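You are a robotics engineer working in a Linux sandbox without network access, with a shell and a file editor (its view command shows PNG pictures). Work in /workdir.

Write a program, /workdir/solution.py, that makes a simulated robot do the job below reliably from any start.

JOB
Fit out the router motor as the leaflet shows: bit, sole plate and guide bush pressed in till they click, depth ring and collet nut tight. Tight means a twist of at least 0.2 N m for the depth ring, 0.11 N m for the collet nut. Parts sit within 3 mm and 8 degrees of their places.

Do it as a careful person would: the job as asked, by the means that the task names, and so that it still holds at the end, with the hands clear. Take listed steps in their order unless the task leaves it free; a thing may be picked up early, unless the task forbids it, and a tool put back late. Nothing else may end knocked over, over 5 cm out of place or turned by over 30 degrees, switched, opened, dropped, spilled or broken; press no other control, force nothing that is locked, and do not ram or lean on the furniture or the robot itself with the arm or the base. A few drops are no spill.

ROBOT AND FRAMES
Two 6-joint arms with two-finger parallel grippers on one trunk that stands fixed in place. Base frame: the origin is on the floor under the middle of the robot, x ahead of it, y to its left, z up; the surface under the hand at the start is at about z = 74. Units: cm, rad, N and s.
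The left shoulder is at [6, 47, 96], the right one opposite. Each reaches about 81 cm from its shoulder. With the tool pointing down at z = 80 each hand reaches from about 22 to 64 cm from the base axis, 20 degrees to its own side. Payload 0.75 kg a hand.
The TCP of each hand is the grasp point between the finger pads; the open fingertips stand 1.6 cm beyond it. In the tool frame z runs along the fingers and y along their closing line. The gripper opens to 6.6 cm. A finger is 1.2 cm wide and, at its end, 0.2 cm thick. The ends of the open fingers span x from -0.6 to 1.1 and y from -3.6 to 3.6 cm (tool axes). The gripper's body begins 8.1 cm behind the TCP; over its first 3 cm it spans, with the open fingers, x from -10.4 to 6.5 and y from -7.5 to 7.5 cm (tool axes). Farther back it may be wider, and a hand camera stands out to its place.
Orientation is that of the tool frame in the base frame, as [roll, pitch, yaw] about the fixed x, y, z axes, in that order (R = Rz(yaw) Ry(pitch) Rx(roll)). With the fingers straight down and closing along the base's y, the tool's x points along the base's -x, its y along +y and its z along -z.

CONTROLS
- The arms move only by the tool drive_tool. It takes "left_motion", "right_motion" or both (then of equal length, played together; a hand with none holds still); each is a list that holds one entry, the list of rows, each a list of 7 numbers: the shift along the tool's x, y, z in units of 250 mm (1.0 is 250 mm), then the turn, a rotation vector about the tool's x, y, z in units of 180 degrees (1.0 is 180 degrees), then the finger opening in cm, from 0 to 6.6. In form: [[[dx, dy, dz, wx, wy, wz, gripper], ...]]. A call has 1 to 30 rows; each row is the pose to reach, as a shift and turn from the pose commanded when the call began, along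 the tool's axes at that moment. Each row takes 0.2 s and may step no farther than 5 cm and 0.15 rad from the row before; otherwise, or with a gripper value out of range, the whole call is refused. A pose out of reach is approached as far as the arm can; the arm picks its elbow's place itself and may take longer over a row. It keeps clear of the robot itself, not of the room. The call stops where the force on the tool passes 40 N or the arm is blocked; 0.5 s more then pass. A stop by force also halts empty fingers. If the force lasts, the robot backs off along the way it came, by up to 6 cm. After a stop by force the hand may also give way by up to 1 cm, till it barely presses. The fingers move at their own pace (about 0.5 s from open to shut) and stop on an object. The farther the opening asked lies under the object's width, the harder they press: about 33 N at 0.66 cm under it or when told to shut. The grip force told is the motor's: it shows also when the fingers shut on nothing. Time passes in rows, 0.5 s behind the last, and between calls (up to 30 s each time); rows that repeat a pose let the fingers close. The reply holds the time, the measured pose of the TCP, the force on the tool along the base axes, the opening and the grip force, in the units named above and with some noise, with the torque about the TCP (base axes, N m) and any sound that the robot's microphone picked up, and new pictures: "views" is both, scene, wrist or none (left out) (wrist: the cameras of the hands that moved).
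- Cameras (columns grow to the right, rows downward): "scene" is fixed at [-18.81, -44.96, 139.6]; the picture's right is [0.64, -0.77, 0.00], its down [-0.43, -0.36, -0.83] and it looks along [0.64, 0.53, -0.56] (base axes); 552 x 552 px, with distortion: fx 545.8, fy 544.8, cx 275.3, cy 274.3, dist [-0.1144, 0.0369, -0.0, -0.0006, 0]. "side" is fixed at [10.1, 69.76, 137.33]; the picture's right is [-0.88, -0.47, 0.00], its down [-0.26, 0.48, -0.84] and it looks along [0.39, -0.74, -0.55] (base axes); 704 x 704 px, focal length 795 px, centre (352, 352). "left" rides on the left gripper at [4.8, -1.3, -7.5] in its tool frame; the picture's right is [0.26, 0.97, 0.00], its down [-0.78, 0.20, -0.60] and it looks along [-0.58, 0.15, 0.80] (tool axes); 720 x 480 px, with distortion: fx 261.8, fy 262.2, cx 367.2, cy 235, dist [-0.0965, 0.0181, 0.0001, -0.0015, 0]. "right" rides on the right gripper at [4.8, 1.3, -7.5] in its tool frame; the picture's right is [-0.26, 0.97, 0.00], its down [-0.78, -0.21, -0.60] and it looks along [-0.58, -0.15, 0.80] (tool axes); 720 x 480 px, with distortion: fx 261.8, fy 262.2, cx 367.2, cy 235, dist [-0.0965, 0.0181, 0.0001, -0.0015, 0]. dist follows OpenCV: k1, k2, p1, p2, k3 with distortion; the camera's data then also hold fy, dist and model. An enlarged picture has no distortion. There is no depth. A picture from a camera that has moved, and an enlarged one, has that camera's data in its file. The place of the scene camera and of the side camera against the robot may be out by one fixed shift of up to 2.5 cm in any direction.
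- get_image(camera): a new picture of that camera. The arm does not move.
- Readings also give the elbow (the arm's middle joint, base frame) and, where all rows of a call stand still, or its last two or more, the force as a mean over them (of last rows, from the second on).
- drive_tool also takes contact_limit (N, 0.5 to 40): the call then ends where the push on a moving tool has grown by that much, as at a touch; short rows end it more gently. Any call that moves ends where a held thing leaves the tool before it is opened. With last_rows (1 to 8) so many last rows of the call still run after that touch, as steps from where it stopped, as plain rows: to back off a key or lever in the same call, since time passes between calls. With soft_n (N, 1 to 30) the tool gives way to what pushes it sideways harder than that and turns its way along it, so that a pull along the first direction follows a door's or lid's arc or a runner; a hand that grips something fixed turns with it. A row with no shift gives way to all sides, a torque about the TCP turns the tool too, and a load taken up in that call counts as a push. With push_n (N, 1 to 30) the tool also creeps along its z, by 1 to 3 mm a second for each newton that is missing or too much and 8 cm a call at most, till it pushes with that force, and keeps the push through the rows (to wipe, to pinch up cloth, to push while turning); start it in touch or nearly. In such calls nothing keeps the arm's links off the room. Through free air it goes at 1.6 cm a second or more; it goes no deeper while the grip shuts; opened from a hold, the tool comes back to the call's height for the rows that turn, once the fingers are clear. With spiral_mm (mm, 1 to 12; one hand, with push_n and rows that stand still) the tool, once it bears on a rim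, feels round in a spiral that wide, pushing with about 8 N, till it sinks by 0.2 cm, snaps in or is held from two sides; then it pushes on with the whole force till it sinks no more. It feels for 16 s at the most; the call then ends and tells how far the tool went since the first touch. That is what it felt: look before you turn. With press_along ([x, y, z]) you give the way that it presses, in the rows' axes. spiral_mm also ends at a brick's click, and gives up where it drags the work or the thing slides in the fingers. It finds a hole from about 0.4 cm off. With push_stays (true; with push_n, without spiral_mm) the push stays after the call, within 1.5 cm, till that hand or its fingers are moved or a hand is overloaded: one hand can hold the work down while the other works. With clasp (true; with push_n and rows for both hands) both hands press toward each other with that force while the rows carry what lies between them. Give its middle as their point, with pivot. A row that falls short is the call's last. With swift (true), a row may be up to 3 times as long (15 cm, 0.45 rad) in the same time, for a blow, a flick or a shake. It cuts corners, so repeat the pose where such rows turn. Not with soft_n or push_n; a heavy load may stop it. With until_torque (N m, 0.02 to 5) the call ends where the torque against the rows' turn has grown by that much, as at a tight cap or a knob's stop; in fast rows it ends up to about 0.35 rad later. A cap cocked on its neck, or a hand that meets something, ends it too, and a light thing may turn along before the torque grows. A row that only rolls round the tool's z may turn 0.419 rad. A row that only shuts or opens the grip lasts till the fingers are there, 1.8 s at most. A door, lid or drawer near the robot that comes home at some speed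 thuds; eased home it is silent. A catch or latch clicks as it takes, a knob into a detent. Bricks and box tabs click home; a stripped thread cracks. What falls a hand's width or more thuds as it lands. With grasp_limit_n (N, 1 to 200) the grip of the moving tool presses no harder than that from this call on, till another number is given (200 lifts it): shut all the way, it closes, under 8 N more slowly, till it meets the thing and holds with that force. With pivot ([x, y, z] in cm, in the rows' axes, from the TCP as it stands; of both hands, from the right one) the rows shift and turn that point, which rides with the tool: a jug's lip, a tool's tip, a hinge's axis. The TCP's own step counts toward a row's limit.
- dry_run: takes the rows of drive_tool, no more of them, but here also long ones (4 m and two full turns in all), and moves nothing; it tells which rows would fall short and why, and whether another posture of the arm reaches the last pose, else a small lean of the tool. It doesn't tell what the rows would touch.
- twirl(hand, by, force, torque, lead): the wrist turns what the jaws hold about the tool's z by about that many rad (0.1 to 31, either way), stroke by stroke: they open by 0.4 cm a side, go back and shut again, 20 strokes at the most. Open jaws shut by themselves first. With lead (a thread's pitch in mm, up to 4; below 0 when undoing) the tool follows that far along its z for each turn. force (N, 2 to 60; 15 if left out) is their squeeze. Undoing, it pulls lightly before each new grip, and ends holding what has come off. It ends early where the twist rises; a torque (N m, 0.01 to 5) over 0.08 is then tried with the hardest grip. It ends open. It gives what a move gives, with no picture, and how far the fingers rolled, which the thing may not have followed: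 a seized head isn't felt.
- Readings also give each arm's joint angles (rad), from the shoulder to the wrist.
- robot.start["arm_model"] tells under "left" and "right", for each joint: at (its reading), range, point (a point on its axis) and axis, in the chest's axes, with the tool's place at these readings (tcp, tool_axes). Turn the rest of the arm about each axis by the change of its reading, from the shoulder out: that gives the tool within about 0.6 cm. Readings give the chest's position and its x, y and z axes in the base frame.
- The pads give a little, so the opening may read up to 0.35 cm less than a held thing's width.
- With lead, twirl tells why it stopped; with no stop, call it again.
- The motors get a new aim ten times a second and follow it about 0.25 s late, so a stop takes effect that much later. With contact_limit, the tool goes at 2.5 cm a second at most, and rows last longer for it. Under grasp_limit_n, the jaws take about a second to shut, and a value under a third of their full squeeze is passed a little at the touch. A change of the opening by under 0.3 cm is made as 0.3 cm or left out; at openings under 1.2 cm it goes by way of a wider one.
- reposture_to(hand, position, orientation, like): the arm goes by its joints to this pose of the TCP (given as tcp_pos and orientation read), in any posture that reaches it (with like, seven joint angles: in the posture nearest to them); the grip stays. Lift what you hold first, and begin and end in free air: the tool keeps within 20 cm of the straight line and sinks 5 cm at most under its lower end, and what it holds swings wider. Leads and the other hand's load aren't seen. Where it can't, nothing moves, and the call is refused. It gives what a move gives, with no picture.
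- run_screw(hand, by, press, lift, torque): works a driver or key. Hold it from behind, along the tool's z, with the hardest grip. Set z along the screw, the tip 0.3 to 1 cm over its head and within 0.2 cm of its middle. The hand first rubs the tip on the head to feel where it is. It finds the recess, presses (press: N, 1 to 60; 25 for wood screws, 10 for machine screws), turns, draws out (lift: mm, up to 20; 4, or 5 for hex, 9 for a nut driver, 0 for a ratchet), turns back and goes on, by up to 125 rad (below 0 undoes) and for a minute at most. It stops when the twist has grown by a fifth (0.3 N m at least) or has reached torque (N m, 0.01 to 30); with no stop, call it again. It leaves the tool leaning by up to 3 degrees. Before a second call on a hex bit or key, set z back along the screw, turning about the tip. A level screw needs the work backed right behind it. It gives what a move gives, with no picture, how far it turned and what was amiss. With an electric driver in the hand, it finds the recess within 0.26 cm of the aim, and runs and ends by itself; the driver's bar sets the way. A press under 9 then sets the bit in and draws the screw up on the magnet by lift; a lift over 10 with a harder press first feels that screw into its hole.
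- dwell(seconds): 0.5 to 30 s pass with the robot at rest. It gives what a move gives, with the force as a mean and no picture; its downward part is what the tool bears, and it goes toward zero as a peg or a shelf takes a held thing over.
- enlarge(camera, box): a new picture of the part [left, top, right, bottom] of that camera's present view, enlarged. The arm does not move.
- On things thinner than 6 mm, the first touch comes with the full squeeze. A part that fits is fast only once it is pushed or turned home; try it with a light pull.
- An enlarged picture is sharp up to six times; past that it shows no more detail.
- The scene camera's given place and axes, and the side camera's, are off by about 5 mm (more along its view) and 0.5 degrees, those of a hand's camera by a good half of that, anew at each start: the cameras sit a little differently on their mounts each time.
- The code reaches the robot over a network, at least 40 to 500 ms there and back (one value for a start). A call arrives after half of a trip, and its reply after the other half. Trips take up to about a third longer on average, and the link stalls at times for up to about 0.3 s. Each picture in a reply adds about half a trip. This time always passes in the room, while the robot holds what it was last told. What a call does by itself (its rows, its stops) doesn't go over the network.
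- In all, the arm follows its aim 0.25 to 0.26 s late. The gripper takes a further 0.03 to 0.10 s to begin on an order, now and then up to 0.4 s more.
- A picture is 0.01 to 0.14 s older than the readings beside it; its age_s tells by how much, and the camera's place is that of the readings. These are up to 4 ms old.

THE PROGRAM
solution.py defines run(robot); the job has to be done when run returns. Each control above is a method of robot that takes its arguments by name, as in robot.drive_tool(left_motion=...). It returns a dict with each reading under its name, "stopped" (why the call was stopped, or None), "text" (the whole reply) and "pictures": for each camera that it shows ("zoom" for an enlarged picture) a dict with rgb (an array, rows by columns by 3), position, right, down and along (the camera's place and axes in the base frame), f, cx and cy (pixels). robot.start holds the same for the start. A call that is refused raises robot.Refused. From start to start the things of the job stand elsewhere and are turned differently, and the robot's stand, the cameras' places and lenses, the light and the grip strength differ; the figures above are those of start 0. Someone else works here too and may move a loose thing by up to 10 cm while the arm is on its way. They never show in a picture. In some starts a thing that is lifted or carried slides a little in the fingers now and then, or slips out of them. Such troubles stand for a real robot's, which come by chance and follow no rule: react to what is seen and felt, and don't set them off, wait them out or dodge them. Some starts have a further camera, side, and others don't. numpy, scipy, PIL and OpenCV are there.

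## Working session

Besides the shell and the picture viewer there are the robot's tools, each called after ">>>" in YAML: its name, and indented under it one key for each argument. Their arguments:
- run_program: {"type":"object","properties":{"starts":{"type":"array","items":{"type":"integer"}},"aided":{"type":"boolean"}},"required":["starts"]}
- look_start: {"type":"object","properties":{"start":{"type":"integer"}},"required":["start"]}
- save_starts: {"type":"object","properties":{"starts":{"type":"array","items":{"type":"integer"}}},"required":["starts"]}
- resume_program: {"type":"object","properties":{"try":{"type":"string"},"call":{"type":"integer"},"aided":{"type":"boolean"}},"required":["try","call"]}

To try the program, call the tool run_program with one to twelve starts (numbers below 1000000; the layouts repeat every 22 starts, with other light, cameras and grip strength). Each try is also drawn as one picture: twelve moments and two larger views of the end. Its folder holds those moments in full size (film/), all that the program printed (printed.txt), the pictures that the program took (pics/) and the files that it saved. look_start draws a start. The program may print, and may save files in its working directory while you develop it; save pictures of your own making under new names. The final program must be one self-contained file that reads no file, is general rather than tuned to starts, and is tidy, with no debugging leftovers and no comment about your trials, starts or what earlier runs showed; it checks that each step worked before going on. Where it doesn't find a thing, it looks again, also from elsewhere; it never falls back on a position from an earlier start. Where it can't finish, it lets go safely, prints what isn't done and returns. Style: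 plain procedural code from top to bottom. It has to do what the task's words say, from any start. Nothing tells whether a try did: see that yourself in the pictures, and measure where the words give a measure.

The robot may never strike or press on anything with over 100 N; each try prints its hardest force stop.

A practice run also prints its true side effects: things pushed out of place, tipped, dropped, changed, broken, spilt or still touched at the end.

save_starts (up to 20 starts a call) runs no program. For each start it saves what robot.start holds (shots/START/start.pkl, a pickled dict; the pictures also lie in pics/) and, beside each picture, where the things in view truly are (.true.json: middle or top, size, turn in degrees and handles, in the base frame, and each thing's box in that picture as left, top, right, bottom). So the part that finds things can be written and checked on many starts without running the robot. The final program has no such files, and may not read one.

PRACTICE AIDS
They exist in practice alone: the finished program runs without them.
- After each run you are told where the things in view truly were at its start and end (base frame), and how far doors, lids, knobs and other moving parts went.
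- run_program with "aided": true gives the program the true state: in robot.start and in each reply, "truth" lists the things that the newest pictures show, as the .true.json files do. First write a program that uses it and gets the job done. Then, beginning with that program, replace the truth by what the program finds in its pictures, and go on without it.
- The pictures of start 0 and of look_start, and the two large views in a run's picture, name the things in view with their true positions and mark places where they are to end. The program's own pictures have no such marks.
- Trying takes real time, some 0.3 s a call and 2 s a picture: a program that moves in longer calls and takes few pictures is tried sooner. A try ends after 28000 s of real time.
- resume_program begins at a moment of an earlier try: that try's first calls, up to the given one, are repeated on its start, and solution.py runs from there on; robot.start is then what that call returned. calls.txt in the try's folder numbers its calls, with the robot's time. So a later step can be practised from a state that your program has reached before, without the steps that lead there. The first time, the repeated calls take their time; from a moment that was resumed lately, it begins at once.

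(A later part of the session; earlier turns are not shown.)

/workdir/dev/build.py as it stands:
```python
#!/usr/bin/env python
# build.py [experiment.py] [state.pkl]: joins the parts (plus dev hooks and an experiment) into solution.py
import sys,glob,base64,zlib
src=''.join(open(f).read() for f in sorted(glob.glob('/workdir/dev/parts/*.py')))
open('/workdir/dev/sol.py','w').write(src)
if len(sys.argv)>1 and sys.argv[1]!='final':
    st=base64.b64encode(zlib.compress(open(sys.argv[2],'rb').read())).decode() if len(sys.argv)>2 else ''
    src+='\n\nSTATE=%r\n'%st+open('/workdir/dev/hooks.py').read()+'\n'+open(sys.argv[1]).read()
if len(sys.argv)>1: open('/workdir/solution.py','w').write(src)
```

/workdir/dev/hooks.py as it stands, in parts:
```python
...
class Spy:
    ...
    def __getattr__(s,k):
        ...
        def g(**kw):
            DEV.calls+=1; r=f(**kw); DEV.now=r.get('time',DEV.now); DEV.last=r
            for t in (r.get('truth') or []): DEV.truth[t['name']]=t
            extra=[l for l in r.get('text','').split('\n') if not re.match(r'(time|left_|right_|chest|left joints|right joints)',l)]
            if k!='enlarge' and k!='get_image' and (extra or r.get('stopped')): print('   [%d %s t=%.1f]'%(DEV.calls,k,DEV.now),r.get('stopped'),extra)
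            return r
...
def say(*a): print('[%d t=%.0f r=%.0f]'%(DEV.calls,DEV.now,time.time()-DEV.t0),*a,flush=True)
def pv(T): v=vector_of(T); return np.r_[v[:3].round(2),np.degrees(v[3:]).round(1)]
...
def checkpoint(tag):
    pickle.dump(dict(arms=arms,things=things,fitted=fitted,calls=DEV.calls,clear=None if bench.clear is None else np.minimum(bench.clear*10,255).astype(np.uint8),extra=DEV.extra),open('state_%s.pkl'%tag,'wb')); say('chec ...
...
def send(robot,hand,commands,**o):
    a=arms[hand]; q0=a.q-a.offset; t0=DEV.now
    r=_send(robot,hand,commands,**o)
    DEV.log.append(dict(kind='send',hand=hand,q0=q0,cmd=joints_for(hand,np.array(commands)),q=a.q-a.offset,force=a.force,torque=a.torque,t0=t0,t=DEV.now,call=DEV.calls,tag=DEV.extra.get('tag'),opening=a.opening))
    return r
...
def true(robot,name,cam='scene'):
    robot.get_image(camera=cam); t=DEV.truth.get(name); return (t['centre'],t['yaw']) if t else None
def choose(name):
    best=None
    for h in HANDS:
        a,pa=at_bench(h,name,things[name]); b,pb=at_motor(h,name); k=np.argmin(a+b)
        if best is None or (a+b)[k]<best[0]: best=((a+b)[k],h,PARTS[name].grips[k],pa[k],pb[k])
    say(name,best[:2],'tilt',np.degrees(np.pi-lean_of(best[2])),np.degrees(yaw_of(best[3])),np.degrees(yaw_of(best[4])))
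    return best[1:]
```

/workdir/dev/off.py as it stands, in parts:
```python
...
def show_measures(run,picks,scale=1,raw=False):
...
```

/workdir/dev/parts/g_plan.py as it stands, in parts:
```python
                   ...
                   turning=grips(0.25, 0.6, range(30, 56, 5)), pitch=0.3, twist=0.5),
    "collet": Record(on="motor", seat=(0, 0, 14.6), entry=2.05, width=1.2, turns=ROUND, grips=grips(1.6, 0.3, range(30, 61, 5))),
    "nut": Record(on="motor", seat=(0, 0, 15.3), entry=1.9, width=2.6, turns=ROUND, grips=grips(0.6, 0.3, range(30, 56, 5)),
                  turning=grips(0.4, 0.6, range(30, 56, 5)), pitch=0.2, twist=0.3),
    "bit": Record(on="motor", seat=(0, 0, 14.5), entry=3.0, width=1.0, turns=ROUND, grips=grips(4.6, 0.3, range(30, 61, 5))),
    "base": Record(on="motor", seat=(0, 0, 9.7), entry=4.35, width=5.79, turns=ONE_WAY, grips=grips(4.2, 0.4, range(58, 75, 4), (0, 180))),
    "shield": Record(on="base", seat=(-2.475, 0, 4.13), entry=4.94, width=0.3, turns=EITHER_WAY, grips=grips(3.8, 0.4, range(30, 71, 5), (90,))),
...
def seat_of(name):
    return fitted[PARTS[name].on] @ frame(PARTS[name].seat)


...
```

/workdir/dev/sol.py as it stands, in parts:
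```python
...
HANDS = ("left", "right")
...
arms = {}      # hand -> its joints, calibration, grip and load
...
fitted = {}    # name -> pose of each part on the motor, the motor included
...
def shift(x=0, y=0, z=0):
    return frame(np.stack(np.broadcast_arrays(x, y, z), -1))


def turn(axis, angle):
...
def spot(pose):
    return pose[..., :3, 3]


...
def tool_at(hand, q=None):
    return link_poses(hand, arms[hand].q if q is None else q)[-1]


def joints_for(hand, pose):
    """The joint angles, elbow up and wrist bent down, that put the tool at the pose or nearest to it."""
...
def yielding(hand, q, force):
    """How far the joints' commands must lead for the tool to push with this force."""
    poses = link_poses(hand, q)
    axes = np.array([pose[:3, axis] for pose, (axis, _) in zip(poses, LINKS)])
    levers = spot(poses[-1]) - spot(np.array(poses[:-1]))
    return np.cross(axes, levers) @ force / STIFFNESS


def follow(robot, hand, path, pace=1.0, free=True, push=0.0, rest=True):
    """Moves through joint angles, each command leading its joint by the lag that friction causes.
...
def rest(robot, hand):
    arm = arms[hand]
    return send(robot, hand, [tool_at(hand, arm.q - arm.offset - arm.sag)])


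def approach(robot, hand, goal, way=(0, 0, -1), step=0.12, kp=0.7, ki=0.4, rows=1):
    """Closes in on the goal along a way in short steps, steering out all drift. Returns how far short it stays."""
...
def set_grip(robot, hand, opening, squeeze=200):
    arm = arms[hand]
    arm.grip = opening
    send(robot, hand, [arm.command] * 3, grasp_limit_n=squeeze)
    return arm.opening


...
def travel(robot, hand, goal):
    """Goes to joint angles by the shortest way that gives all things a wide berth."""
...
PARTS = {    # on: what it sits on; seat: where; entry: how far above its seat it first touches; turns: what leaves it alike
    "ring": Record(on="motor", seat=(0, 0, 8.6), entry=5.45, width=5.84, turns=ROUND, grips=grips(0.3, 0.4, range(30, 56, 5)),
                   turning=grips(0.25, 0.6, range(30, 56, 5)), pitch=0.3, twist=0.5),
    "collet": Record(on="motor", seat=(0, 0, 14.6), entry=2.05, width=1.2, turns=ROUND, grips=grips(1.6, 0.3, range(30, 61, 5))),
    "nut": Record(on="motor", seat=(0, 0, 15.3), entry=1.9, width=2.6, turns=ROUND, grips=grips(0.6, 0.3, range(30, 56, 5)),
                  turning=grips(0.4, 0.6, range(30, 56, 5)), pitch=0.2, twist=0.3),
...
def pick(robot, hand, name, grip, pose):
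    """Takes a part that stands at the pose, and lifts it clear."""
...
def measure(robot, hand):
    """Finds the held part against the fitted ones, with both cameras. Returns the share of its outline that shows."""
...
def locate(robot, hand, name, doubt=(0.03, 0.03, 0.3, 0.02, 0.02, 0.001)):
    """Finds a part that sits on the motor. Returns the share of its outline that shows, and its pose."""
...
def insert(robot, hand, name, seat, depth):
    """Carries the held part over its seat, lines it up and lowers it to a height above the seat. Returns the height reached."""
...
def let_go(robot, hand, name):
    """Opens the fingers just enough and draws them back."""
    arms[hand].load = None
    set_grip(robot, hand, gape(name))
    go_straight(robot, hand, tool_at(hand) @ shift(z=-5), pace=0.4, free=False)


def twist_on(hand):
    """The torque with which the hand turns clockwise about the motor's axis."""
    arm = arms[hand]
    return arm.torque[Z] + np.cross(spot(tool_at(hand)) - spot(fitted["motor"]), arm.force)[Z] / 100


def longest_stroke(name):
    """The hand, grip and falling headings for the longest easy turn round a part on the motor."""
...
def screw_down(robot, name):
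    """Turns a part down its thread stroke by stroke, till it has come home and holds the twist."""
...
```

View /workdir/start0/pics/000_side.png

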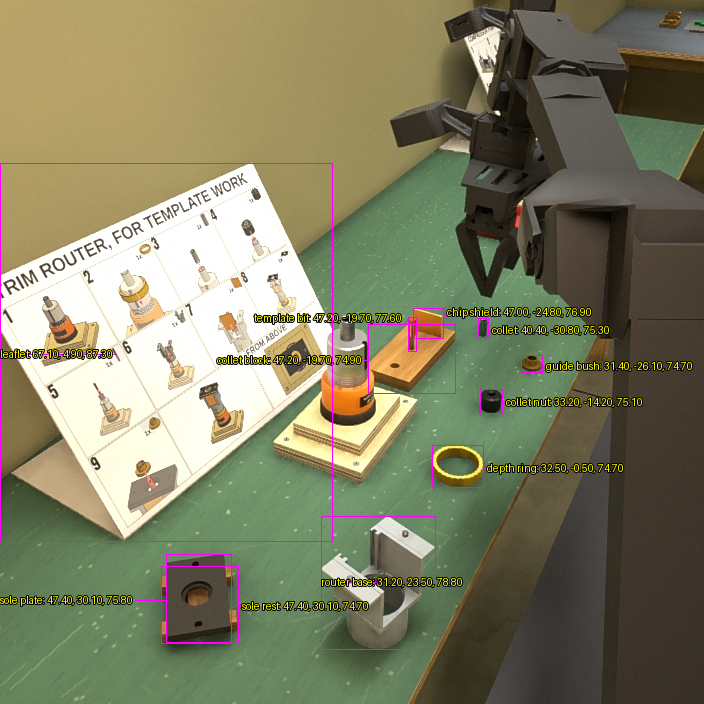

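```bash
cd /workdir && ls; ls runs | tail -30; ls tmp | head -50; cat runs/021_start0/printed.txt | tail -40
```

```text
dev
pics
runs
shots
solution.py
start0
tmp
003_start0
004_start0
006_start0
007_start0
008_start0
009_start0
010_start12
010_start15
010_start2
010_start20
010_start21
010_start7
011_start0
011_start20
012_start0
013_start0
014_start0
015_start0
016_start0
017_start0
018_start0
019_start0
020_start0
021_start0
a.png
cal0.pkl
g.png
jigs.pkl
l1.png
l2.png
layouts.txt
p.png
scenes0.png
scenes1.png
t.py
[75 t=103 r=5] look 0.59 [ 0.02 -0.01 -0.04  0.    0.    0.1 ]
[81 t=110 r=7] at grip [ 0.07  0.05  0.04 -0.2   0.2   0.2 ]
[82 t=111 r=8] opening 5.82 32.7 [ 0.04  0.1   0.03 -0.2   0.1   0.2 ]
[84 t=113 r=10] held 0.55 [ 0.13  0.    0.05 -0.6  -0.2   0.1 ] 5.82
[88 t=122 r=17] measure 0.64 [-0.2  -0.09  9.59  0.4   1.   50.2 ] slip [ 0.01  0.05 -0.04  0.6   0.3   0.  ] [(0.81, array([-0.07,  0.13,  0.05])), (0.79, array([-0.04, -0.05,  0.06]))]
[91 t=124 r=22] measure 0.61 [-0.08  0.01  6.28 -0.3   0.1  50.  ] slip [-0.04 -0.03  0.01 -0.3  -0.1  -0.  ] [(0.78, array([-0.01,  0.04,  0.02])), (0.79, array([-0.01, -0.01,  0.03]))]
[98 t=131 r=26] short 0.02743437298023821 [[ 6.  7.  3.  2.  2.  7.]
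 [18. 19. 12. 10.  8.  6.]] [ 0.9  0.3 -1.5]
[115 t=146 r=35] short 0.09524829510917243 [ 0.6 -0.1 -1.3]
[117 t=146 r=37] measure 0.55 [-0.01  0.02  0.52  0.5   0.1  49.4 ] slip [ 0.03 -0.   -0.04  0.6  -0.4  -0.  ] [(0.84, array([-0.01,  0.03,  0.06])), (0.79, array([-0.03,  0.01,  0.03]))]
[117 t=146 r=37] height 0.5153479745435501
[119 t=150 r=39] stroke right [ 40. 105. -10.]
[130 t=173 r=53] left 0.604 found 0.63 open 5.75  0.10 0.05 -0.08 0.08 -0.05
[142 t=196 r=66] left 0.495 found 0.64 open 5.73  0.08 -0.00 0.01 0.12 0.10
[154 t=219 r=80] left 0.403 found 0.60 open 5.72  0.07 0.01 0.10 0.11 0.15
[166 t=242 r=95] left 0.312 found 0.63 open 5.75  0.09 -0.01 0.11 0.11 0.10
[180 t=267 r=111] left 0.215 found 0.62 open 5.73  -0.08 0.10 0.13 0.15 0.10
[202 t=306 r=139] left 0.116 found 0.63 open 5.72  0.06 0.07 0.04 0.12 0.14 0.02 0.05 0.07 0.08 0.13 0.10 0.01 0.02 0.11 0.09
[213 t=325 r=150] left 0.022 found 0.65 open 5.75  0.29 0.40 0.32 0.56
[218 t=330 r=154] final 0.6558229660437895 [-0.02 -0.03 -0.    0.1  -0.   -0.  ]
[218 t=330 r=154] True
[218 t=330 r=154] checkpoint ring
[218 t=330 r=154] collet (np.float64(0.7262023430951224), 'right') tilt 29.999999999999993 69.99989658972308 50.18205649972092
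[220 t=334 r=157] look 0.82 [ 0.09 -0.03  0.01  0.    0.    0.  ]
[222 t=337 r=158] look 0.81 [-0.03  0.02  0.04  0.    0.    0.  ]
[227 t=343 r=161] at grip [-0.04 -0.01  0.04  0.    0.    0.1 ]
[228 t=345 r=162] opening 1.05 33.1 [-0.03  0.    0.04 -0.2   0.2   0.1 ]
[230 t=347 r=164] held 0.83 [ 0.03 -0.01  0.05 -0.2  -0.5   0.  ] 1.05
[230 t=347 r=164] checkpoint collet_held
[234 t=355 r=172] measure 0.78 [-0.09 -0.07  3.53 -0.4   0.2  50.2 ] slip [-0.05  0.04 -0.   -0.2   0.    0.  ] [(0.81, array([-0.05,  0.07,  0.07])), (0.7, array([-0.01, -0.06,  0.07]))]
[237 t=357 r=175] measure 0.77 [-0.01 -0.03  3.3   0.   -0.3  49.9 ] slip [-0.02  0.08 -0.02  0.1  -0.3   0.  ] [(0.77, array([-0.07,  0.08,  0.1 ])), (0.71, array([-0.02, -0.05,  0.06]))]
[253 t=371 r=184] short -0.0012487284901396833 [[-7. -7. -7. -6. -7.  3.  4.  3. -0. -0.]
 [-3.  1.  0. -2. -2. -1. -1. -1. -4. -1.]] [-0.1  0.1 -0.1]
[255 t=374 r=186] short -0.0027766357579110945 [-1.2 -0.4  2.1]
[257 t=374 r=187] measure 0.78 [ 0.04 -0.04  0.72 -0.6   1.1  50.  ] slip [-0.03 -0.06  0.02  0.2   1.2  -0.  ] [(0.72, array([-0.03,  0.05,  0.07])), (0.71, array([-0.05, -0.04,  0.05]))]
[257 t=374 r=187] height 0.7206062955030998
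[260 t=378 r=190] 0.8358092430927752 [ 0.    0.01 14.87  0.2   0.   -0.  ]
[261 t=378 r=191] 0.7820100308558193 [ 0.01 -0.01 14.86  0.2   0.4  -0.  ]
[261 t=378 r=191] checkpoint collet
[261 t=378 r=191] end
```

```bash
cd /workdir/dev && sed -i 's/seat=(0, 0, 14.6), entry=2.05/seat=(0, 0, 14.86), entry=1.79/; s/seat=(0, 0, 15.3), entry=1.9, width=2.6/seat=(0, 0, 15.3), entry=2.15, width=2.6/; s/seat=(0, 0, 9.7), entry=4.35/seat=(0, 0, 10.0), entry=4.05/' parts/g_plan.py && cat > x6.py <<'E'
def experiment(robot):
    fitted['collet']=seat_of('collet')
    name='nut'
    hand,grip,pose,seat=choose(name)
    pick(robot,hand,name,grip,pose)
    checkpoint('nut_held')
    z=insert(robot,hand,name,seat,0.3); say('height',z, true(robot,'collet nut'))
    let_go(robot,hand,name); fitted[name]=seat_of(name)@shift(z=z)
    for h in HANDS: f,T=locate(robot,h,name); say(f,pv(inv(fitted['motor'])@T))
    say(true(robot,'collet nut'))
    checkpoint('nut_on')
E
python build.py x6.py ../runs/021_start0/state_collet.pkl; ls ../runs/021_start0; tail -5 ../runs/021_start0/calls.txt
```

```text
calls.txt
dump.pkl
film
film.png
pics
printed.txt
solution.py
state_collet.pkl
state_collet_held.pkl
state_ring.pkl
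257 374.1 s enlarge
258 375.6 s drive_tool
259 377.8 s drive_tool
260 377.9 s enlarge
261 378.2 s enlarge
```

>>> resume_program:
  try: "021_start0"
  call: 261
  aided: true

```text
start 0: the program ran to its end; ended at 428 s after 46 calls; force stops 0; side effects: none; picture: runs/022_start0/film.png
truly, at the start (base frame, cm): collet middle [40.4, -30.8, 75.3], turned -179.0 degrees; router base middle [31.2, 23.5, 78.8], turned 74.0 degrees; chip shield middle [47.0, -24.8, 76.9], turned -3.0 degrees; depth ring middle [32.5, -0.5, 74.7], turned 117.0 degrees; collet nut middle [33.2, -14.2, 75.1], turned -5.0 degrees; template bit middle [47.2, -19.7, 77.6], turned -93.0 degrees; sole plate middle [47.4, 30.1, 75.8], turned -51.0 degrees; guide bush middle [31.4, -26.1, 74.7], turned -121.0 degrees; collet block middle [47.2, -19.7, 74.9], turned -93.0 degrees; leaflet middle [67.1, 4.9, 87.3], turned -96.0 degrees; sole rest middle [47.4, 30.1, 74.7], turned -51.0 degrees
truly, at the end (base frame, cm): collet middle [47.5, -1.0, 90.1], turned 163.0 degrees; router base middle [31.2, 23.5, 78.8], turned 74.0 degrees; chip shield middle [47.0, -24.8, 76.9], turned -3.0 degrees; depth ring middle [47.5, -1.0, 83.2], turned 167.0 degrees; collet nut middle [47.5, -1.0, 91.1], turned 44.0 degrees; template bit middle [47.2, -19.7, 77.6], turned -93.0 degrees; sole plate middle [47.4, 30.1, 75.8], turned -51.0 degrees; guide bush middle [31.4, -26.1, 74.7], turned -121.0 degrees; leaflet middle [67.1, 4.9, 87.3], turned -96.0 degrees; collet block middle [47.2, -19.7, 74.9], turned -93.0 degrees; sole rest middle [47.4, 30.1, 74.7], turned -51.0 degrees
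[261 t=0 r=172] nut (np.float64(0.670330385162931), 'right') tilt 29.999999999999993 -0.0012594260782543758 50.18205649972092
[264 t=386 r=176] look 0.74 [-0.18  0.15  0.27  0.    0.   -0.  ]
[266 t=388 r=178] look 0.69 [ 0.07  0.   -0.05  0.    0.   -0.  ]
[271 t=394 r=182] at grip [ 0.13  0.03  0.    0.1   0.3  -0.  ]
[272 t=395 r=183] opening 2.52 33.3 [0.06 0.06 0.   0.1  0.2  0.2 ]
[274 t=397 r=186] held 0.66 [ 0.16  0.03 -0.05  0.   -0.6   0.2 ] 2.52
[274 t=397 r=186] checkpoint nut_held
[278 t=405 r=194] measure 0.64 [-0.18  0.09  3.52 -0.2   0.5  50.1 ] slip [ 0.06  0.02 -0.08 -0.2  -0.2  -0.  ] [(0.75, array([-0.03,  0.09,  0.09])), (0.71, array([-0.01, -0.04,  0.07]))]
[281 t=407 r=197] measure 0.64 [ 0.01 -0.09  3.07 -0.3   0.2  50.  ] slip [-0.01 -0.05 -0.01 -0.2  -0.   -0.  ] [(0.74, array([-0.03,  0.07,  0.08])), (0.74, array([-0.02, -0.05,  0.07]))]
[295 t=419 r=208] short -0.06699563259630281 [[ 5.  5. -1. -4. -4.  1.  1. -4. -2.  1.]
 [ 9.  8. -1. -3.  2.  3.  3. -1.  4.  3.]] [-1.2 -1.3 -1.4]
[299 t=423 r=212] short 0.3730114953724808 [-2.1 -1.9  4.6]
[301 t=423 r=214] measure 0.65 [ 0.01  0.01  0.71  0.1  -0.4  49.6 ] slip [-0.    0.02  0.03 -0.1  -0.   -0.  ] [(0.74, array([-0.03,  0.09,  0.09])), (0.76, array([-0.03, -0.03,  0.03]))]
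[302 t=423 r=215] height 0.7061706351497596 ([47.5, -1.0, 91.1], 47.0)
[305 t=427 r=218] 0.6738133237642512 [ 0.01  0.   16.   -0.2  -0.2  -0.  ]
[306 t=427 r=219] 0.6067503036067637 [-0.03 -0.01 16.06  0.7  -0.4  -0.  ]
[307 t=427 r=220] ([47.5, -1.0, 91.1], 44.0)
[307 t=427 r=220] checkpoint nut_on
[307 t=427 r=220] end
```

```bash
cd /workdir/dev && cat > x7.py <<'E'
def experiment(robot):
    name='nut'
    PARTS[name].seat=(0,0,15.4); PARTS[name].twist=0.35
    say(screw_down(robot,name))
    say(true(robot,'collet nut'),true(robot,'collet'))
    checkpoint('nut')
E
python build.py x7.py ../runs/022_start0/state_nut_on.pkl
```

```text
(no output)
```

>>> resume_program:
  try: "022_start0"
  call: 307
  aided: true

```text
start 0: the program ran to its end; ended at 676 s after 134 calls; force stops 0; side effects: none; picture: runs/023_start0/film.png
truly, at the start (base frame, cm): collet middle [40.4, -30.8, 75.3], turned -179.0 degrees; router base middle [31.2, 23.5, 78.8], turned 74.0 degrees; chip shield middle [47.0, -24.8, 76.9], turned -3.0 degrees; depth ring middle [32.5, -0.5, 74.7], turned 117.0 degrees; collet nut middle [33.2, -14.2, 75.1], turned -5.0 degrees; template bit middle [47.2, -19.7, 77.6], turned -93.0 degrees; sole plate middle [47.4, 30.1, 75.8], turned -51.0 degrees; guide bush middle [31.4, -26.1, 74.7], turned -121.0 degrees; collet block middle [47.2, -19.7, 74.9], turned -93.0 degrees; leaflet middle [67.1, 4.9, 87.3], turned -96.0 degrees; sole rest middle [47.4, 30.1, 74.7], turned -51.0 degrees
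truly, at the end (base frame, cm): collet middle [47.5, -1.0, 90.1], turned 163.0 degrees; router base middle [31.2, 23.5, 78.8], turned 74.0 degrees; chip shield middle [47.0, -24.8, 76.9], turned -3.0 degrees; depth ring middle [47.5, -1.0, 83.2], turned 167.0 degrees; collet nut middle [47.5, -1.0, 90.7], turned 46.0 degrees; template bit middle [47.2, -19.7, 77.6], turned -93.0 degrees; sole plate middle [47.4, 30.1, 75.8], turned -51.0 degrees; guide bush middle [31.4, -26.1, 74.7], turned -121.0 degrees; collet block middle [47.2, -19.7, 74.9], turned -93.0 degrees; leaflet middle [67.1, 4.9, 87.3], turned -96.0 degrees; sole rest middle [47.4, 30.1, 74.7], turned -51.0 degrees
[307 t=0 r=35] stroke right [ 45. 100.  -5.]
[318 t=451 r=50] left 0.588 found 0.74 open 2.57  0.07 0.04 0.09 -0.02 0.15
[330 t=474 r=63] left 0.550 found 0.76 open 2.57  0.07 -0.01 -0.04 0.09 -0.09
[342 t=496 r=77] left 0.528 found 0.69 open 2.59  0.09 0.00 0.05 0.13 -0.07
[354 t=519 r=90] left 0.482 found 0.75 open 2.59  0.01 0.01 -0.03 0.13 -0.02
[366 t=542 r=104] left 0.442 found 0.77 open 2.59  0.08 -0.03 0.08 0.10 -0.10
[378 t=565 r=119] left 0.415 found 0.68 open 2.59  0.08 0.00 0.07 0.10 0.07
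[390 t=587 r=136] left 0.366 found 0.75 open 2.57  0.08 -0.02 0.11 0.08 0.09
[402 t=610 r=155] left 0.330 found 0.76 open 2.50  0.11 -0.09 -0.03 0.08 -0.11
[414 t=633 r=172] left 0.309 found 0.76 open 2.48  0.06 -0.01 -0.05 0.10 0.10
[426 t=656 r=190] left 0.262 found 0.75 open 2.48  0.12 -0.04 0.03 -0.06 0.12
[434 t=669 r=200] left 0.240 found 0.68 open 2.51  0.52
[439 t=675 r=204] final 0.6715387288364417 [ 0.01 -0.02  0.24  0.   -0.6  -0.  ]
[439 t=675 r=204] True
[441 t=675 r=206] ([47.5, -1.0, 90.7], 46.0) ([47.5, -1.0, 90.1], 163.0)
[441 t=675 r=206] checkpoint nut
[441 t=675 r=206] end
```

```bash
cd /workdir/dev && sed -i 's/seat=(0, 0, 15.3), entry=2.15, width=2.6/seat=(0, 0, 15.63), entry=1.82, width=2.6/; s/pitch=0.2, twist=0.3/pitch=0.125, twist=0.33/' parts/g_plan.py && cat > x8.py <<'E'
def experiment(robot):
    name='nut'; fitted[name]=seat_of(name)
    hand, grip, first, last = longest_stroke(name)
    def tools(heading, up=0.0):
        return fitted[name] @ shift(z=up) @ turn(Z, heading) @ grip
    travel(robot, hand, joints_for(hand, tools(first, 1.4)))
    approach(robot, hand, tools(first), step=0.4)
    set_grip(robot, hand, 0)
    for k in range(1,22):
        follow(robot, hand, joints_for(hand, tools(np.array([first-0.05*k]))), free=False, rest=False)
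        a=arms[hand]
        say(k, '%.2f'%twist_on(hand), a.force, a.opening, pv(inv(fitted[name])@tool_at(hand)@inv(grip)), true(robot,'collet nut') if k%3==0 else '')
E
python build.py x8.py ../runs/023_start0/state_nut.pkl
```

```text
(no output)
```

>>> resume_program:
  try: "023_start0"
  call: 441
  aided: true

```text
start 0: the program ran to its end; ended at 718 s after 32 calls; force stops 0; side effects: trim nut is still touched; picture: runs/024_start0/film.png
truly, at the start (base frame, cm): collet middle [40.4, -30.8, 75.3], turned -179.0 degrees; router base middle [31.2, 23.5, 78.8], turned 74.0 degrees; chip shield middle [47.0, -24.8, 76.9], turned -3.0 degrees; depth ring middle [32.5, -0.5, 74.7], turned 117.0 degrees; collet nut middle [33.2, -14.2, 75.1], turned -5.0 degrees; template bit middle [47.2, -19.7, 77.6], turned -93.0 degrees; sole plate middle [47.4, 30.1, 75.8], turned -51.0 degrees; guide bush middle [31.4, -26.1, 74.7], turned -121.0 degrees; collet block middle [47.2, -19.7, 74.9], turned -93.0 degrees; leaflet middle [67.1, 4.9, 87.3], turned -96.0 degrees; sole rest middle [47.4, 30.1, 74.7], turned -51.0 degrees
truly, at the end (base frame, cm): router base middle [31.2, 23.5, 78.8], turned 74.0 degrees; chip shield middle [47.0, -24.8, 76.9], turned -3.0 degrees; depth ring middle [47.5, -1.0, 83.2], turned 167.0 degrees; collet nut middle [47.5, -1.0, 90.7], turned 46.0 degrees; template bit middle [47.2, -19.7, 77.6], turned -93.0 degrees; sole plate middle [47.4, 30.1, 75.8], turned -51.0 degrees; guide bush middle [31.4, -26.1, 74.7], turned -121.0 degrees; leaflet middle [67.1, 4.9, 87.3], turned -96.0 degrees; collet block middle [47.2, -19.7, 74.9], turned -93.0 degrees; sole rest middle [47.4, 30.1, 74.7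], turned -51.0 degrees
[446 t=684 r=158] 1 0.26 [ 8.   6.3 -0.2] 2.57 [ 0.   -0.03 -0.45 -0.4  -0.3  97.2 ] 
[447 t=686 r=159] 2 0.20 [ 6.9  6.8 -3.2] 2.55 [ 0.02  0.02 -0.44 -0.4  -0.1  94.7 ] 
[449 t=688 r=161] 3 0.05 [ 8.   9.6 -3.2] 2.51 [ 0.02  0.07 -0.45 -0.4   0.   91.2 ] ([47.5, -1.0, 90.7], 46.0)
[450 t=689 r=162] 4 0.11 [ 9.3  9.8 -1.4] 2.48 [ 0.05  0.1  -0.44 -0.2  -0.2  88.5 ] 
[451 t=691 r=164] 5 0.13 [ 9.4  9.2 -1.2] 2.5 [ 0.04  0.04 -0.44 -0.4  -0.2  85.6 ] 
[453 t=692 r=165] 6 -0.02 [ 6.4  7.7 -5. ] 2.48 [ 0.02  0.02 -0.41 -0.6  -0.1  83.2 ] ([47.5, -1.0, 90.7], 46.0)
[454 t=694 r=167] 7 0.31 [ 7.9  6.2 -1.6] 2.48 [ 0.02 -0.02 -0.41 -0.6  -0.2  80.5 ] 
[455 t=696 r=168] 8 0.36 [ 7.6  7.  -2.4] 2.5 [ 0.02  0.01 -0.41 -0.8  -0.3  77.9 ] 
[457 t=698 r=170] 9 0.22 [ 8.3  8.9 -3.9] 2.5 [ 0.03  0.   -0.42 -1.1  -0.3  74.8 ] ([47.5, -1.0, 90.7], 46.0)
[458 t=699 r=171] 10 0.48 [10.8 11.  -3.7] 2.51 [ 0.04  0.07 -0.43 -1.1  -0.7  72.  ] 
[459 t=701 r=172] 11 0.41 [10.1 11.4 -3.7] 2.52 [ 0.08  0.12 -0.42 -0.9  -0.3  69.1 ] 
[461 t=702 r=174] 12 0.26 [ 9.8 12.  -2.9] 2.51 [ 0.09  0.18 -0.41 -0.6  -0.5  66.3 ] ([47.5, -1.0, 90.7], 46.0)
[462 t=704 r=175] 13 0.08 [13.1 15.4 -6.7] 2.47 [ 0.16  0.23 -0.4  -0.4  -0.6  62.8 ] 
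[463 t=706 r=176] 14 0.12 [14.5 17.4 -6.3] 2.44 [ 0.22  0.26 -0.4  -0.3  -0.7  59.9 ] 
[465 t=708 r=178] 15 0.23 [18.2 19.8 -5.8] 2.42 [ 0.26  0.28 -0.4  -0.4  -0.8  57.1 ] ([47.5, -1.0, 90.7], 46.0)
[466 t=709 r=179] 16 0.34 [17.3 19.8 -5.4] 2.41 [ 0.29  0.3  -0.38 -0.4  -1.   54.8 ] 
[467 t=711 r=180] 17 0.12 [16.1 17.2 -8.8] 2.43 [ 0.29  0.27 -0.37 -0.6  -0.8  51.8 ] 
[469 t=712 r=182] 18 0.01 [13.1 15.3 -5.5] 2.47 [ 0.28  0.22 -0.34 -0.   -0.5  48.5 ] ([47.5, -1.0, 90.7], 46.0)
[470 t=714 r=183] 19 0.00 [14.1 16.4 -5.8] 2.47 [ 0.22  0.17 -0.37  0.1  -0.4  45.7 ] 
[471 t=716 r=184] 20 0.02 [12.7 13.9 -7.4] 2.48 [ 0.14  0.1  -0.33  0.1  -0.2  43.  ] 
[473 t=717 r=186] 21 0.19 [  7.    6.9 -14. ] 2.5 [ 0.05  0.03 -0.24 -0.4   0.1  40.1 ] ([47.5, -1.0, 90.7], 46.0)
[473 t=717 r=186] end
```

```bash
cd /workdir/dev && sed -i 's/seat=(0, 0, 14.5), entry=3.0/seat=(0, 0, 14.9), entry=2.93/' parts/g_plan.py && cat > x9.py <<'E'
def experiment(robot):
    fitted['nut']=seat_of('nut')
    name='bit'
    hand,grip,pose,seat=choose(name)
    pick(robot,hand,name,grip,pose)
    checkpoint('bit_held')
    z=insert(robot,hand,name,seat,0.0); say('height',z, true(robot,'template bit'))
    checkpoint('bit_in')
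E
python build.py x9.py ../runs/023_start0/state_nut.pkl
```

```text
(no output)
```

>>> resume_program:
  try: "023_start0"
  call: 441
  aided: true

```text
start 0: the program ran to its end; ended at 724 s after 46 calls; force stops 0; side effects: trim bit is still touched; picture: runs/025_start0/film.png
truly, at the start (base frame, cm): collet middle [40.4, -30.8, 75.3], turned -179.0 degrees; router base middle [31.2, 23.5, 78.8], turned 74.0 degrees; chip shield middle [47.0, -24.8, 76.9], turned -3.0 degrees; depth ring middle [32.5, -0.5, 74.7], turned 117.0 degrees; collet nut middle [33.2, -14.2, 75.1], turned -5.0 degrees; template bit middle [47.2, -19.7, 77.6], turned -93.0 degrees; sole plate middle [47.4, 30.1, 75.8], turned -51.0 degrees; guide bush middle [31.4, -26.1, 74.7], turned -121.0 degrees; collet block middle [47.2, -19.7, 74.9], turned -93.0 degrees; leaflet middle [67.1, 4.9, 87.3], turned -96.0 degrees; sole rest middle [47.4, 30.1, 74.7], turned -51.0 degrees
truly, at the end (base frame, cm): collet middle [47.5, -1.0, 90.1], turned 163.0 degrees; router base middle [31.2, 23.5, 78.8], turned 74.0 degrees; chip shield middle [46.9, -24.8, 76.9], turned -2.0 degrees; depth ring middle [47.5, -1.0, 83.2], turned 167.0 degrees; collet nut middle [47.5, -1.0, 90.7], turned 46.0 degrees; template bit middle [47.6, -0.9, 92.4], turned -39.0 degrees; sole plate middle [47.4, 30.1, 75.8], turned -51.0 degrees; guide bush middle [31.4, -26.1, 74.7], turned -121.0 degrees; leaflet middle [67.1, 4.9, 87.3], turned -96.0 degrees; collet block middle [47.1, -19.8, 74.9], turned -92.0 degrees; sole rest middle [47.4, 30.1, 74.7], turned -51.0 degrees
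[441 t=0 r=0] bit (np.float64(0.0), 'right') tilt 35.000000000000014 -2.439067886903914 50.18205649972092
[443 t=680 r=3] look 0.78 [0.07 0.13 0.06 0.   0.   0.  ]
[445 t=682 r=4] look 0.76 [ 0.13 -0.04 -0.09  0.    0.    0.  ]
[450 t=688 r=7] at grip [-0.19  0.1   0.02 -0.4  -1.    0.9 ]
[451 t=690 r=7] opening 0.82 32.9 [-0.21  0.12 -0.01 -0.4  -0.9   0.9 ]
[453 t=692 r=9] held 0.76 [-0.22 -0.18 -0.13 -1.7   1.    0.4 ] 0.82
[453 t=692 r=9] checkpoint bit_held
[457 t=700 r=15] measure 0.68 [-0.27 -0.09  4.5  -0.   -0.2  49.9 ] slip [-0.2   0.08 -0.07 -0.2  -0.3   0.  ] [(0.74, array([-0.07,  0.17,  0.11])), (0.68, array([-0.08, -0.09,  0.16]))]
[460 t=702 r=18] measure 0.70 [-0.01 -0.02  4.14 -0.   -0.1  49.9 ] slip [-0.01 -0.01  0.   -0.   -0.2   0.  ] [(0.73, array([-0.09,  0.15,  0.08])), (0.68, array([-0.07, -0.08,  0.16]))]
[473 t=714 r=24] short 0.044296324636164286 [[ 4.  1. -1. -0. -1.  6.  4.  2.  1. -1.]
 [ 5. -0.  0.  0. -5.  2.  0.  3.  3.  1.]] [-0.7 -1.5 -1.8]
[484 t=724 r=31] short 0.16522168362817524 [-0.8  0.5  0.3]
[486 t=724 r=32] measure 0.77 [-0.02 -0.    0.22 -0.5   2.3  49.6 ] slip [-0.35  0.08  0.07  1.1   3.6   0.  ] [(0.71, array([-0.02,  0.07,  0.08])), (0.72, array([-0.05, -0.05,  0.07]))]
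[487 t=724 r=33] height 0.2150255962586618 ([47.6, -0.9, 92.4], -39.0)
[487 t=724 r=33] checkpoint bit_in
[487 t=724 r=33] end
```

```bash
cd /workdir/dev && cat > x10.py <<'E'
def experiment(robot):
    name='bit'; hand='right'; a=arms[hand]
    T0=tool_at(hand)
    for F in (3,6,9,12,15,18,21,24,27,30):
        goal=shift(z=tool_at(hand)[2,3]-T0[2,3])@T0
        q=joints_for(hand,goal)
        lead=yielding(hand,q,(0,0,-F))
        told,ok=send(robot,hand,[tool_at(hand,q-a.offset-a.sag+lead+np.sign(lead)*a.drag*0.5)]*3)
        say(F,a.force,(spot(tool_at(hand))-spot(T0)),a.opening,true(robot,'template bit'))
        if 'click' in told or not ok: break
    rest(robot,hand)
    measure(robot,hand)
    let_go(robot,hand,name); fitted[name]=seat_of(name)
    for h in HANDS: f,T=locate(robot,h,name); say(f,pv(inv(fitted['motor'])@T))
    checkpoint('bit')
E
python build.py x10.py ../runs/025_start0/state_bit_in.pkl
```

```text
(no output)
```

>>> resume_program:
  try: "025_start0"
  call: 487
  aided: true

```text
start 0: the program ran to its end; ended at 744 s after 28 calls; force stops 1, the hardest at 40 N; side effects: none; picture: runs/026_start0/film.png
truly, at the start (base frame, cm): collet middle [40.4, -30.8, 75.3], turned -179.0 degrees; router base middle [31.2, 23.5, 78.8], turned 74.0 degrees; chip shield middle [47.0, -24.8, 76.9], turned -3.0 degrees; depth ring middle [32.5, -0.5, 74.7], turned 117.0 degrees; collet nut middle [33.2, -14.2, 75.1], turned -5.0 degrees; template bit middle [47.2, -19.7, 77.6], turned -93.0 degrees; sole plate middle [47.4, 30.1, 75.8], turned -51.0 degrees; guide bush middle [31.4, -26.1, 74.7], turned -121.0 degrees; collet block middle [47.2, -19.7, 74.9], turned -93.0 degrees; leaflet middle [67.1, 4.9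, 87.3], turned -96.0 degrees; sole rest middle [47.4, 30.1, 74.7], turned -51.0 degrees
truly, at the end (base frame, cm): router base middle [31.2, 23.5, 78.8], turned 74.0 degrees; chip shield middle [46.9, -24.8, 76.9], turned -2.0 degrees; depth ring middle [47.5, -1.0, 83.2], turned 167.0 degrees; collet nut middle [47.5, -1.0, 90.7], turned 46.0 degrees; template bit middle [47.4, -1.1, 92.0], turned -38.0 degrees; sole plate middle [47.4, 30.1, 75.8], turned -51.0 degrees; guide bush middle [31.4, -26.1, 74.7], turned -121.0 degrees; leaflet middle [67.1, 4.9, 87.3], turned -96.0 degrees; collet block middle [47.1, -19.8, 74.9], turned -92.0 degrees; sole rest middle [47.4, 30.1, 74.7], turned -51.0 degrees
[489 t=726 r=30] 3 [0.5 1.1 4.6] [-0.013  0.01   0.005] 0.81 ([47.6, -0.9, 92.4], -39.0)
[491 t=727 r=32] 6 [ 3.5  4.1 12. ] [-0.022 -0.001 -0.025] 0.81 ([47.6, -0.9, 92.4], -40.0)
   [492 drive_tool t=728.2] None ['heard: snap']
[493 t=728 r=34] 9 [ 1.9  2.8 14.1] [-0.123 -0.12  -0.437] 0.81 ([47.5, -1.0, 92.0], -40.0)
[495 t=730 r=35] 12 [ 4.8  5.5 18.2] [-0.159 -0.101 -0.564] 0.77 ([47.4, -1.0, 92.0], -40.0)
[497 t=731 r=37] 15 [ 7.   7.  18.6] [-0.146 -0.093 -0.632] 0.75 ([47.4, -1.1, 92.0], -40.0)
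[499 t=732 r=39] 18 [11.3 11.4 19.5] [-0.091 -0.059 -0.812] 0.68 ([47.4, -1.1, 92.0], -40.0)
[501 t=734 r=41] 21 [13.6 15.7 22.8] [-0.1   -0.08  -0.893] 0.66 ([47.4, -1.1, 92.0], -39.0)
[503 t=735 r=44] 24 [15.3 18.3 22.8] [-0.128 -0.062 -1.164] 0.68 ([47.4, -1.1, 92.0], -38.0)
[505 t=736 r=46] 27 [17.2 19.8 26.7] [-0.104 -0.085 -1.805] 0.69 ([47.4, -1.1, 92.0], -38.0)
   [506 drive_tool t=737.6] stopped in row 3 (right hand): the force on the tool passed its limit at 40 N (the readings are from after the stop); the commanded pose is now the measured one ['stops so far: 1, the hardest at 40 N', 'stopped in row 3 (right hand): the force on the tool passed its limit at 40 N (the readings are from after the stop); the commanded pose is now the measured one']
   [507 reposture_to t=738.4] None ['stops so far: 1, the hardest at 40 N']
[508 t=738 r=48] 30 [ 2.7  3.1 -0.4] [-0.058  0.01  -1.822] 0.66 ([47.4, -1.1, 92.0], -38.0)
   [509 drive_tool t=739.4] None ['stops so far: 1, the hardest at 40 N']
[511 t=739 r=51] measure 0.55 [-0.02 -0.05 -1.58 -0.6   0.8  50.1 ] slip [-0.04 -0.01 -0.   -0.2  -1.1  -0.  ] [(0.72, array([-0.01,  0.04,  0.07])), (0.73, array([-0.02, -0.04,  0.04]))]
   [512 drive_tool t=741.3] None ['stops so far: 1, the hardest at 40 N']
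   [513 drive_tool t=743.5] None ['stops so far: 1, the hardest at 40 N']
[514 t=744 r=54] 0.7241828843587318 [ 0.02  0.04 14.83  1.2  -1.5  -0.  ]
[515 t=744 r=54] 0.716802132574658 [ 0.01  0.01 14.75  0.4  -0.5   0.  ]
[515 t=744 r=54] checkpoint bit
[515 t=744 r=54] end
```

```bash
cd /workdir/dev && sed -i 's/seat=(0, 0, 14.9), entry=2.93/seat=(0, 0, 14.8), entry=3.03/' parts/g_plan.py && cat > x11.py <<'E'
def experiment(robot):
    fitted['bit']=seat_of('bit')
    name='base'
    hand,grip,pose,seat=choose(name)
    pick(robot,hand,name,grip,pose)
    checkpoint('base_held')
    z=insert(robot,hand,name,seat,0.2); say('height',z, true(robot,'router base'))
    checkpoint('base_in')
    let_go(robot,hand,name); fitted[name]=seat_of(name)
    for h in HANDS: f,T=locate(robot,h,name,(0.03,0.03,0.3,0.02,0.02,0.05)); say(f,pv(inv(fitted['motor'])@T))
    checkpoint('base')
E
python build.py x11.py ../runs/026_start0/state_bit.pkl; sed -i "s/(time|left_|right_|chest|left joints|right joints)/(time|left_|right_|chest|stops so far)/" hooks.py;  python build.py x11.py ../runs/026_start0/state_bit.pkl
```

```text
(no output)
```

>>> resume_program:
  try: "026_start0"
  call: 515
  aided: true

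```text
start 0: the program ran to its end; ended at 823 s after 67 calls; force stops 1, the hardest at 40 N; side effects: none; picture: runs/027_start0/film.png
truly, at the start (base frame, cm): collet middle [40.4, -30.8, 75.3], turned -179.0 degrees; router base middle [31.2, 23.5, 78.8], turned 74.0 degrees; chip shield middle [47.0, -24.8, 76.9], turned -3.0 degrees; depth ring middle [32.5, -0.5, 74.7], turned 117.0 degrees; collet nut middle [33.2, -14.2, 75.1], turned -5.0 degrees; template bit middle [47.2, -19.7, 77.6], turned -93.0 degrees; sole plate middle [47.4, 30.1, 75.8], turned -51.0 degrees; guide bush middle [31.4, -26.1, 74.7], turned -121.0 degrees; collet block middle [47.2, -19.7, 74.9], turned -93.0 degrees; leaflet middle [67.1, 4.9, 87.3], turned -96.0 degrees; sole rest middle [47.4, 30.1, 74.7], turned -51.0 degrees
truly, at the end (base frame, cm): router base middle [47.5, -1.0, 88.7], turned -91.0 degrees; chip shield middle [46.9, -24.8, 76.9], turned -2.0 degrees; depth ring middle [47.5, -1.0, 83.2], turned 167.0 degrees; collet nut middle [47.5, -1.0, 90.7], turned 46.0 degrees; template bit middle [47.4, -1.1, 92.0], turned -38.0 degrees; sole plate middle [47.4, 30.1, 75.8], turned -51.0 degrees; guide bush middle [31.4, -26.1, 74.7], turned -121.0 degrees; collet block middle [47.1, -19.8, 74.9], turned -92.0 degrees; leaflet middle [67.1, 4.9, 87.3], turned -96.0 degrees; sole rest middle [47.4, 30.1, 74.7], turned -51.0 degrees
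5] None ["left joints allow a turn about the tool's z of: [4.538, -1.396]"]
   [561 drive_tool t=805.2] None ["left joints allow a turn about the tool's z of: [4.538, -1.396]"]
   [562 drive_tool t=806.0] None ["left joints allow a turn about the tool's z of: [4.538, -1.396]"]
   [563 drive_tool t=806.9] None ["left joints allow a turn about the tool's z of: [4.538, -1.396]"]
   [564 drive_tool t=807.7] None ["left joints allow a turn about the tool's z of: [4.538, -1.396]"]
[564 t=808 r=69] short -0.1973661456151916 [[ -1.  -0.  -1.  -0.  -1.   1.  -2.   2.]
 [-16. -16. -17. -15. -11.  -6.  -5.  -8.]] [ 1.8 -4.2 -0.3]
   [565 drive_tool t=809.3] None ["left joints allow a turn about the tool's z of: [4.712, -1.396]"]
   [566 drive_tool t=810.1] None ["left joints allow a turn about the tool's z of: [4.712, -1.396]"]
   [567 drive_tool t=810.9] None ["left joints allow a turn about the tool's z of: [4.712, -1.396]"]
   [568 drive_tool t=811.7] None ["left joints allow a turn about the tool's z of: [4.712, -1.396]"]
   [569 drive_tool t=812.7] None ["left joints allow a turn about the tool's z of: [4.712, -1.396]"]
   [570 drive_tool t=813.5] None ["left joints allow a turn about the tool's z of: [4.712, -1.396]"]
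   [571 drive_tool t=814.3] None ["left joints allow a turn about the tool's z of: [4.712, -1.222]"]
   [572 drive_tool t=815.1] None ["left joints allow a turn about the tool's z of: [4.712, -1.222]"]
   [573 drive_tool t=815.9] None ["left joints allow a turn about the tool's z of: [4.712, -1.222]"]
   [574 drive_tool t=816.7] None ["left joints allow a turn about the tool's z of: [4.712, -1.222]"]
   [575 drive_tool t=817.5] None ["left joints allow a turn about the tool's z of: [4.712, -1.222]"]
[575 t=818 r=76] short -0.14107915974652485 [-3.1  2.1 -1. ]
[577 t=818 r=78] measure 0.76 [ 0.09  0.04 -0.05  0.7   0.2  -0.9 ] slip [ 0.16  0.02 -0.01  0.6  -0.4  -1.  ] [(0.77, array([-0.1 , -0.05,  0.04])), (0.82, array([-0.23,  0.01,  0.04]))]
[578 t=818 r=79] height -0.04980248134722931 ([47.5, -1.1, 88.8], -91.0)
[578 t=818 r=79] checkpoint base_in
   [579 drive_tool t=819.7] None ["left joints allow a turn about the tool's z of: [4.712, -1.222]"]
   [580 drive_tool t=821.9] None ["left joints allow a turn about the tool's z of: [4.712, -1.222]"]
[581 t=822 r=82] 0.7515709541595013 [ 0.01  0.01  9.91 -0.3   0.8  -1.5 ]
[582 t=822 r=84] 0.7516639157835792 [-0.01  0.04  9.88  0.1   0.3   1.1 ]
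[582 t=822 r=84] checkpoint base
[582 t=822 r=84] end
```

```bash
cd /workdir/dev && sed -i "s/(time|left_|right_|chest|stops so far)/(time|left_|right_|chest|stops so far|left joints|right joints)/" hooks.py; grep -v "joints allow" ../runs/027_start0/printed.txt; python -c "
from off import *
show_measures('027_start0',[1,2,3,4],1)"
```

```text
[515 t=0 r=16] base (np.float64(inf), 'left') tilt 58.00000000000001 164.6349699647552 0.1820564997209206
[518 t=754 r=22] look 0.8 [ 0.07 -0.06  0.    0.    0.   -0.2 ]
[520 t=756 r=23] look 0.78 [-0.02 -0.01  0.05  0.    0.    0.1 ]
[523 t=760 r=25] at grip [ 0.36 -0.11  0.02 -0.1  -0.   -0.1 ]
[524 t=761 r=26] opening 5.75 33.4 [ 0.37 -0.12 -0.01 -0.    0.1  -0.1 ]
[526 t=763 r=29] held 0.8 [ 0.81 -0.02  0.31 -0.    0.3   0.3 ] 5.75
[526 t=763 r=29] checkpoint base_held
[531 t=779 r=42] measure 0.77 [-0.08  0.19 12.53 -0.2   0.7   0.1 ] slip [-0.02  0.08 -0.06 -0.3   0.3   0.  ] [(0.79, array([ 0.03, -0.1 ,  0.04])), (0.69, array([-0.2 , -0.11,  0.02]))]
[534 t=782 r=45] measure 0.78 [ 0.04  0.03  4.73 -0.1   0.2   0.8 ] slip [ 0.04 -0.03  0.02 -0.2  -0.1   0.7 ] [(0.78, array([-0.09, -0.05,  0.07])), (0.82, array([-0.07, -0.13,  0.04]))]
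[547 t=794 r=54] short 0.6651313899951106 [[ 4.  4.  4.  3.  1.  0.  0. -5. -6. -6.]
 [-6. -7. -5. -2. -0. -0. -0.  2.  2.  2.]] [ 0.  -0.2 -0.7]
[549 t=794 r=56] measure 0.75 [ 0.01 -0.11  4.07 -1.   -0.4  -0.6 ] slip [-0.06  0.05 -0.    0.4  -0.3  -0.9 ] [(0.81, array([-0.07, -0.06,  0.03])), (0.83, array([-0.06, -0.14,  0.02]))]
[552 t=797 r=60] measure 0.78 [ 0.03 -0.08  4.83 -1.1   0.5   0.5 ] slip [ 0.05 -0.06  0.03 -0.4   0.3   1.  ] [(0.8, array([-0.06, -0.08,  0.06])), (0.79, array([-0.07, -0.12,  0.03]))]
[555 t=799 r=63] measure 0.77 [ 0.06  0.13  4.94 -0.1   0.4   0.4 ] slip [-0.03  0.02 -0.04  0.    0.1   0.1 ] [(0.77, array([-0.06, -0.03,  0.05])), (0.8, array([-0.06, -0.13,  0.03]))]
[564 t=808 r=69] short -0.1973661456151916 [[ -1.  -0.  -1.  -0.  -1.   1.  -2.   2.]
 [-16. -16. -17. -15. -11.  -6.  -5.  -8.]] [ 1.8 -4.2 -0.3]
[575 t=818 r=76] short -0.14107915974652485 [-3.1  2.1 -1. ]
[577 t=818 r=78] measure 0.76 [ 0.09  0.04 -0.05  0.7   0.2  -0.9 ] slip [ 0.16  0.02 -0.01  0.6  -0.4  -1.  ] [(0.77, array([-0.1 , -0.05,  0.04])), (0.82, array([-0.23,  0.01,  0.04]))]
[578 t=818 r=79] height -0.04980248134722931 ([47.5, -1.1, 88.8], -91.0)
[578 t=818 r=79] checkpoint base_in
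[581 t=822 r=82] 0.7515709541595013 [ 0.01  0.01  9.91 -0.3   0.8  -1.5 ]
[582 t=822 r=84] 0.7516639157835792 [-0.01  0.04  9.88  0.1   0.3   1.1 ]
[582 t=822 r=84] checkpoint base
[582 t=822 r=84] end
```

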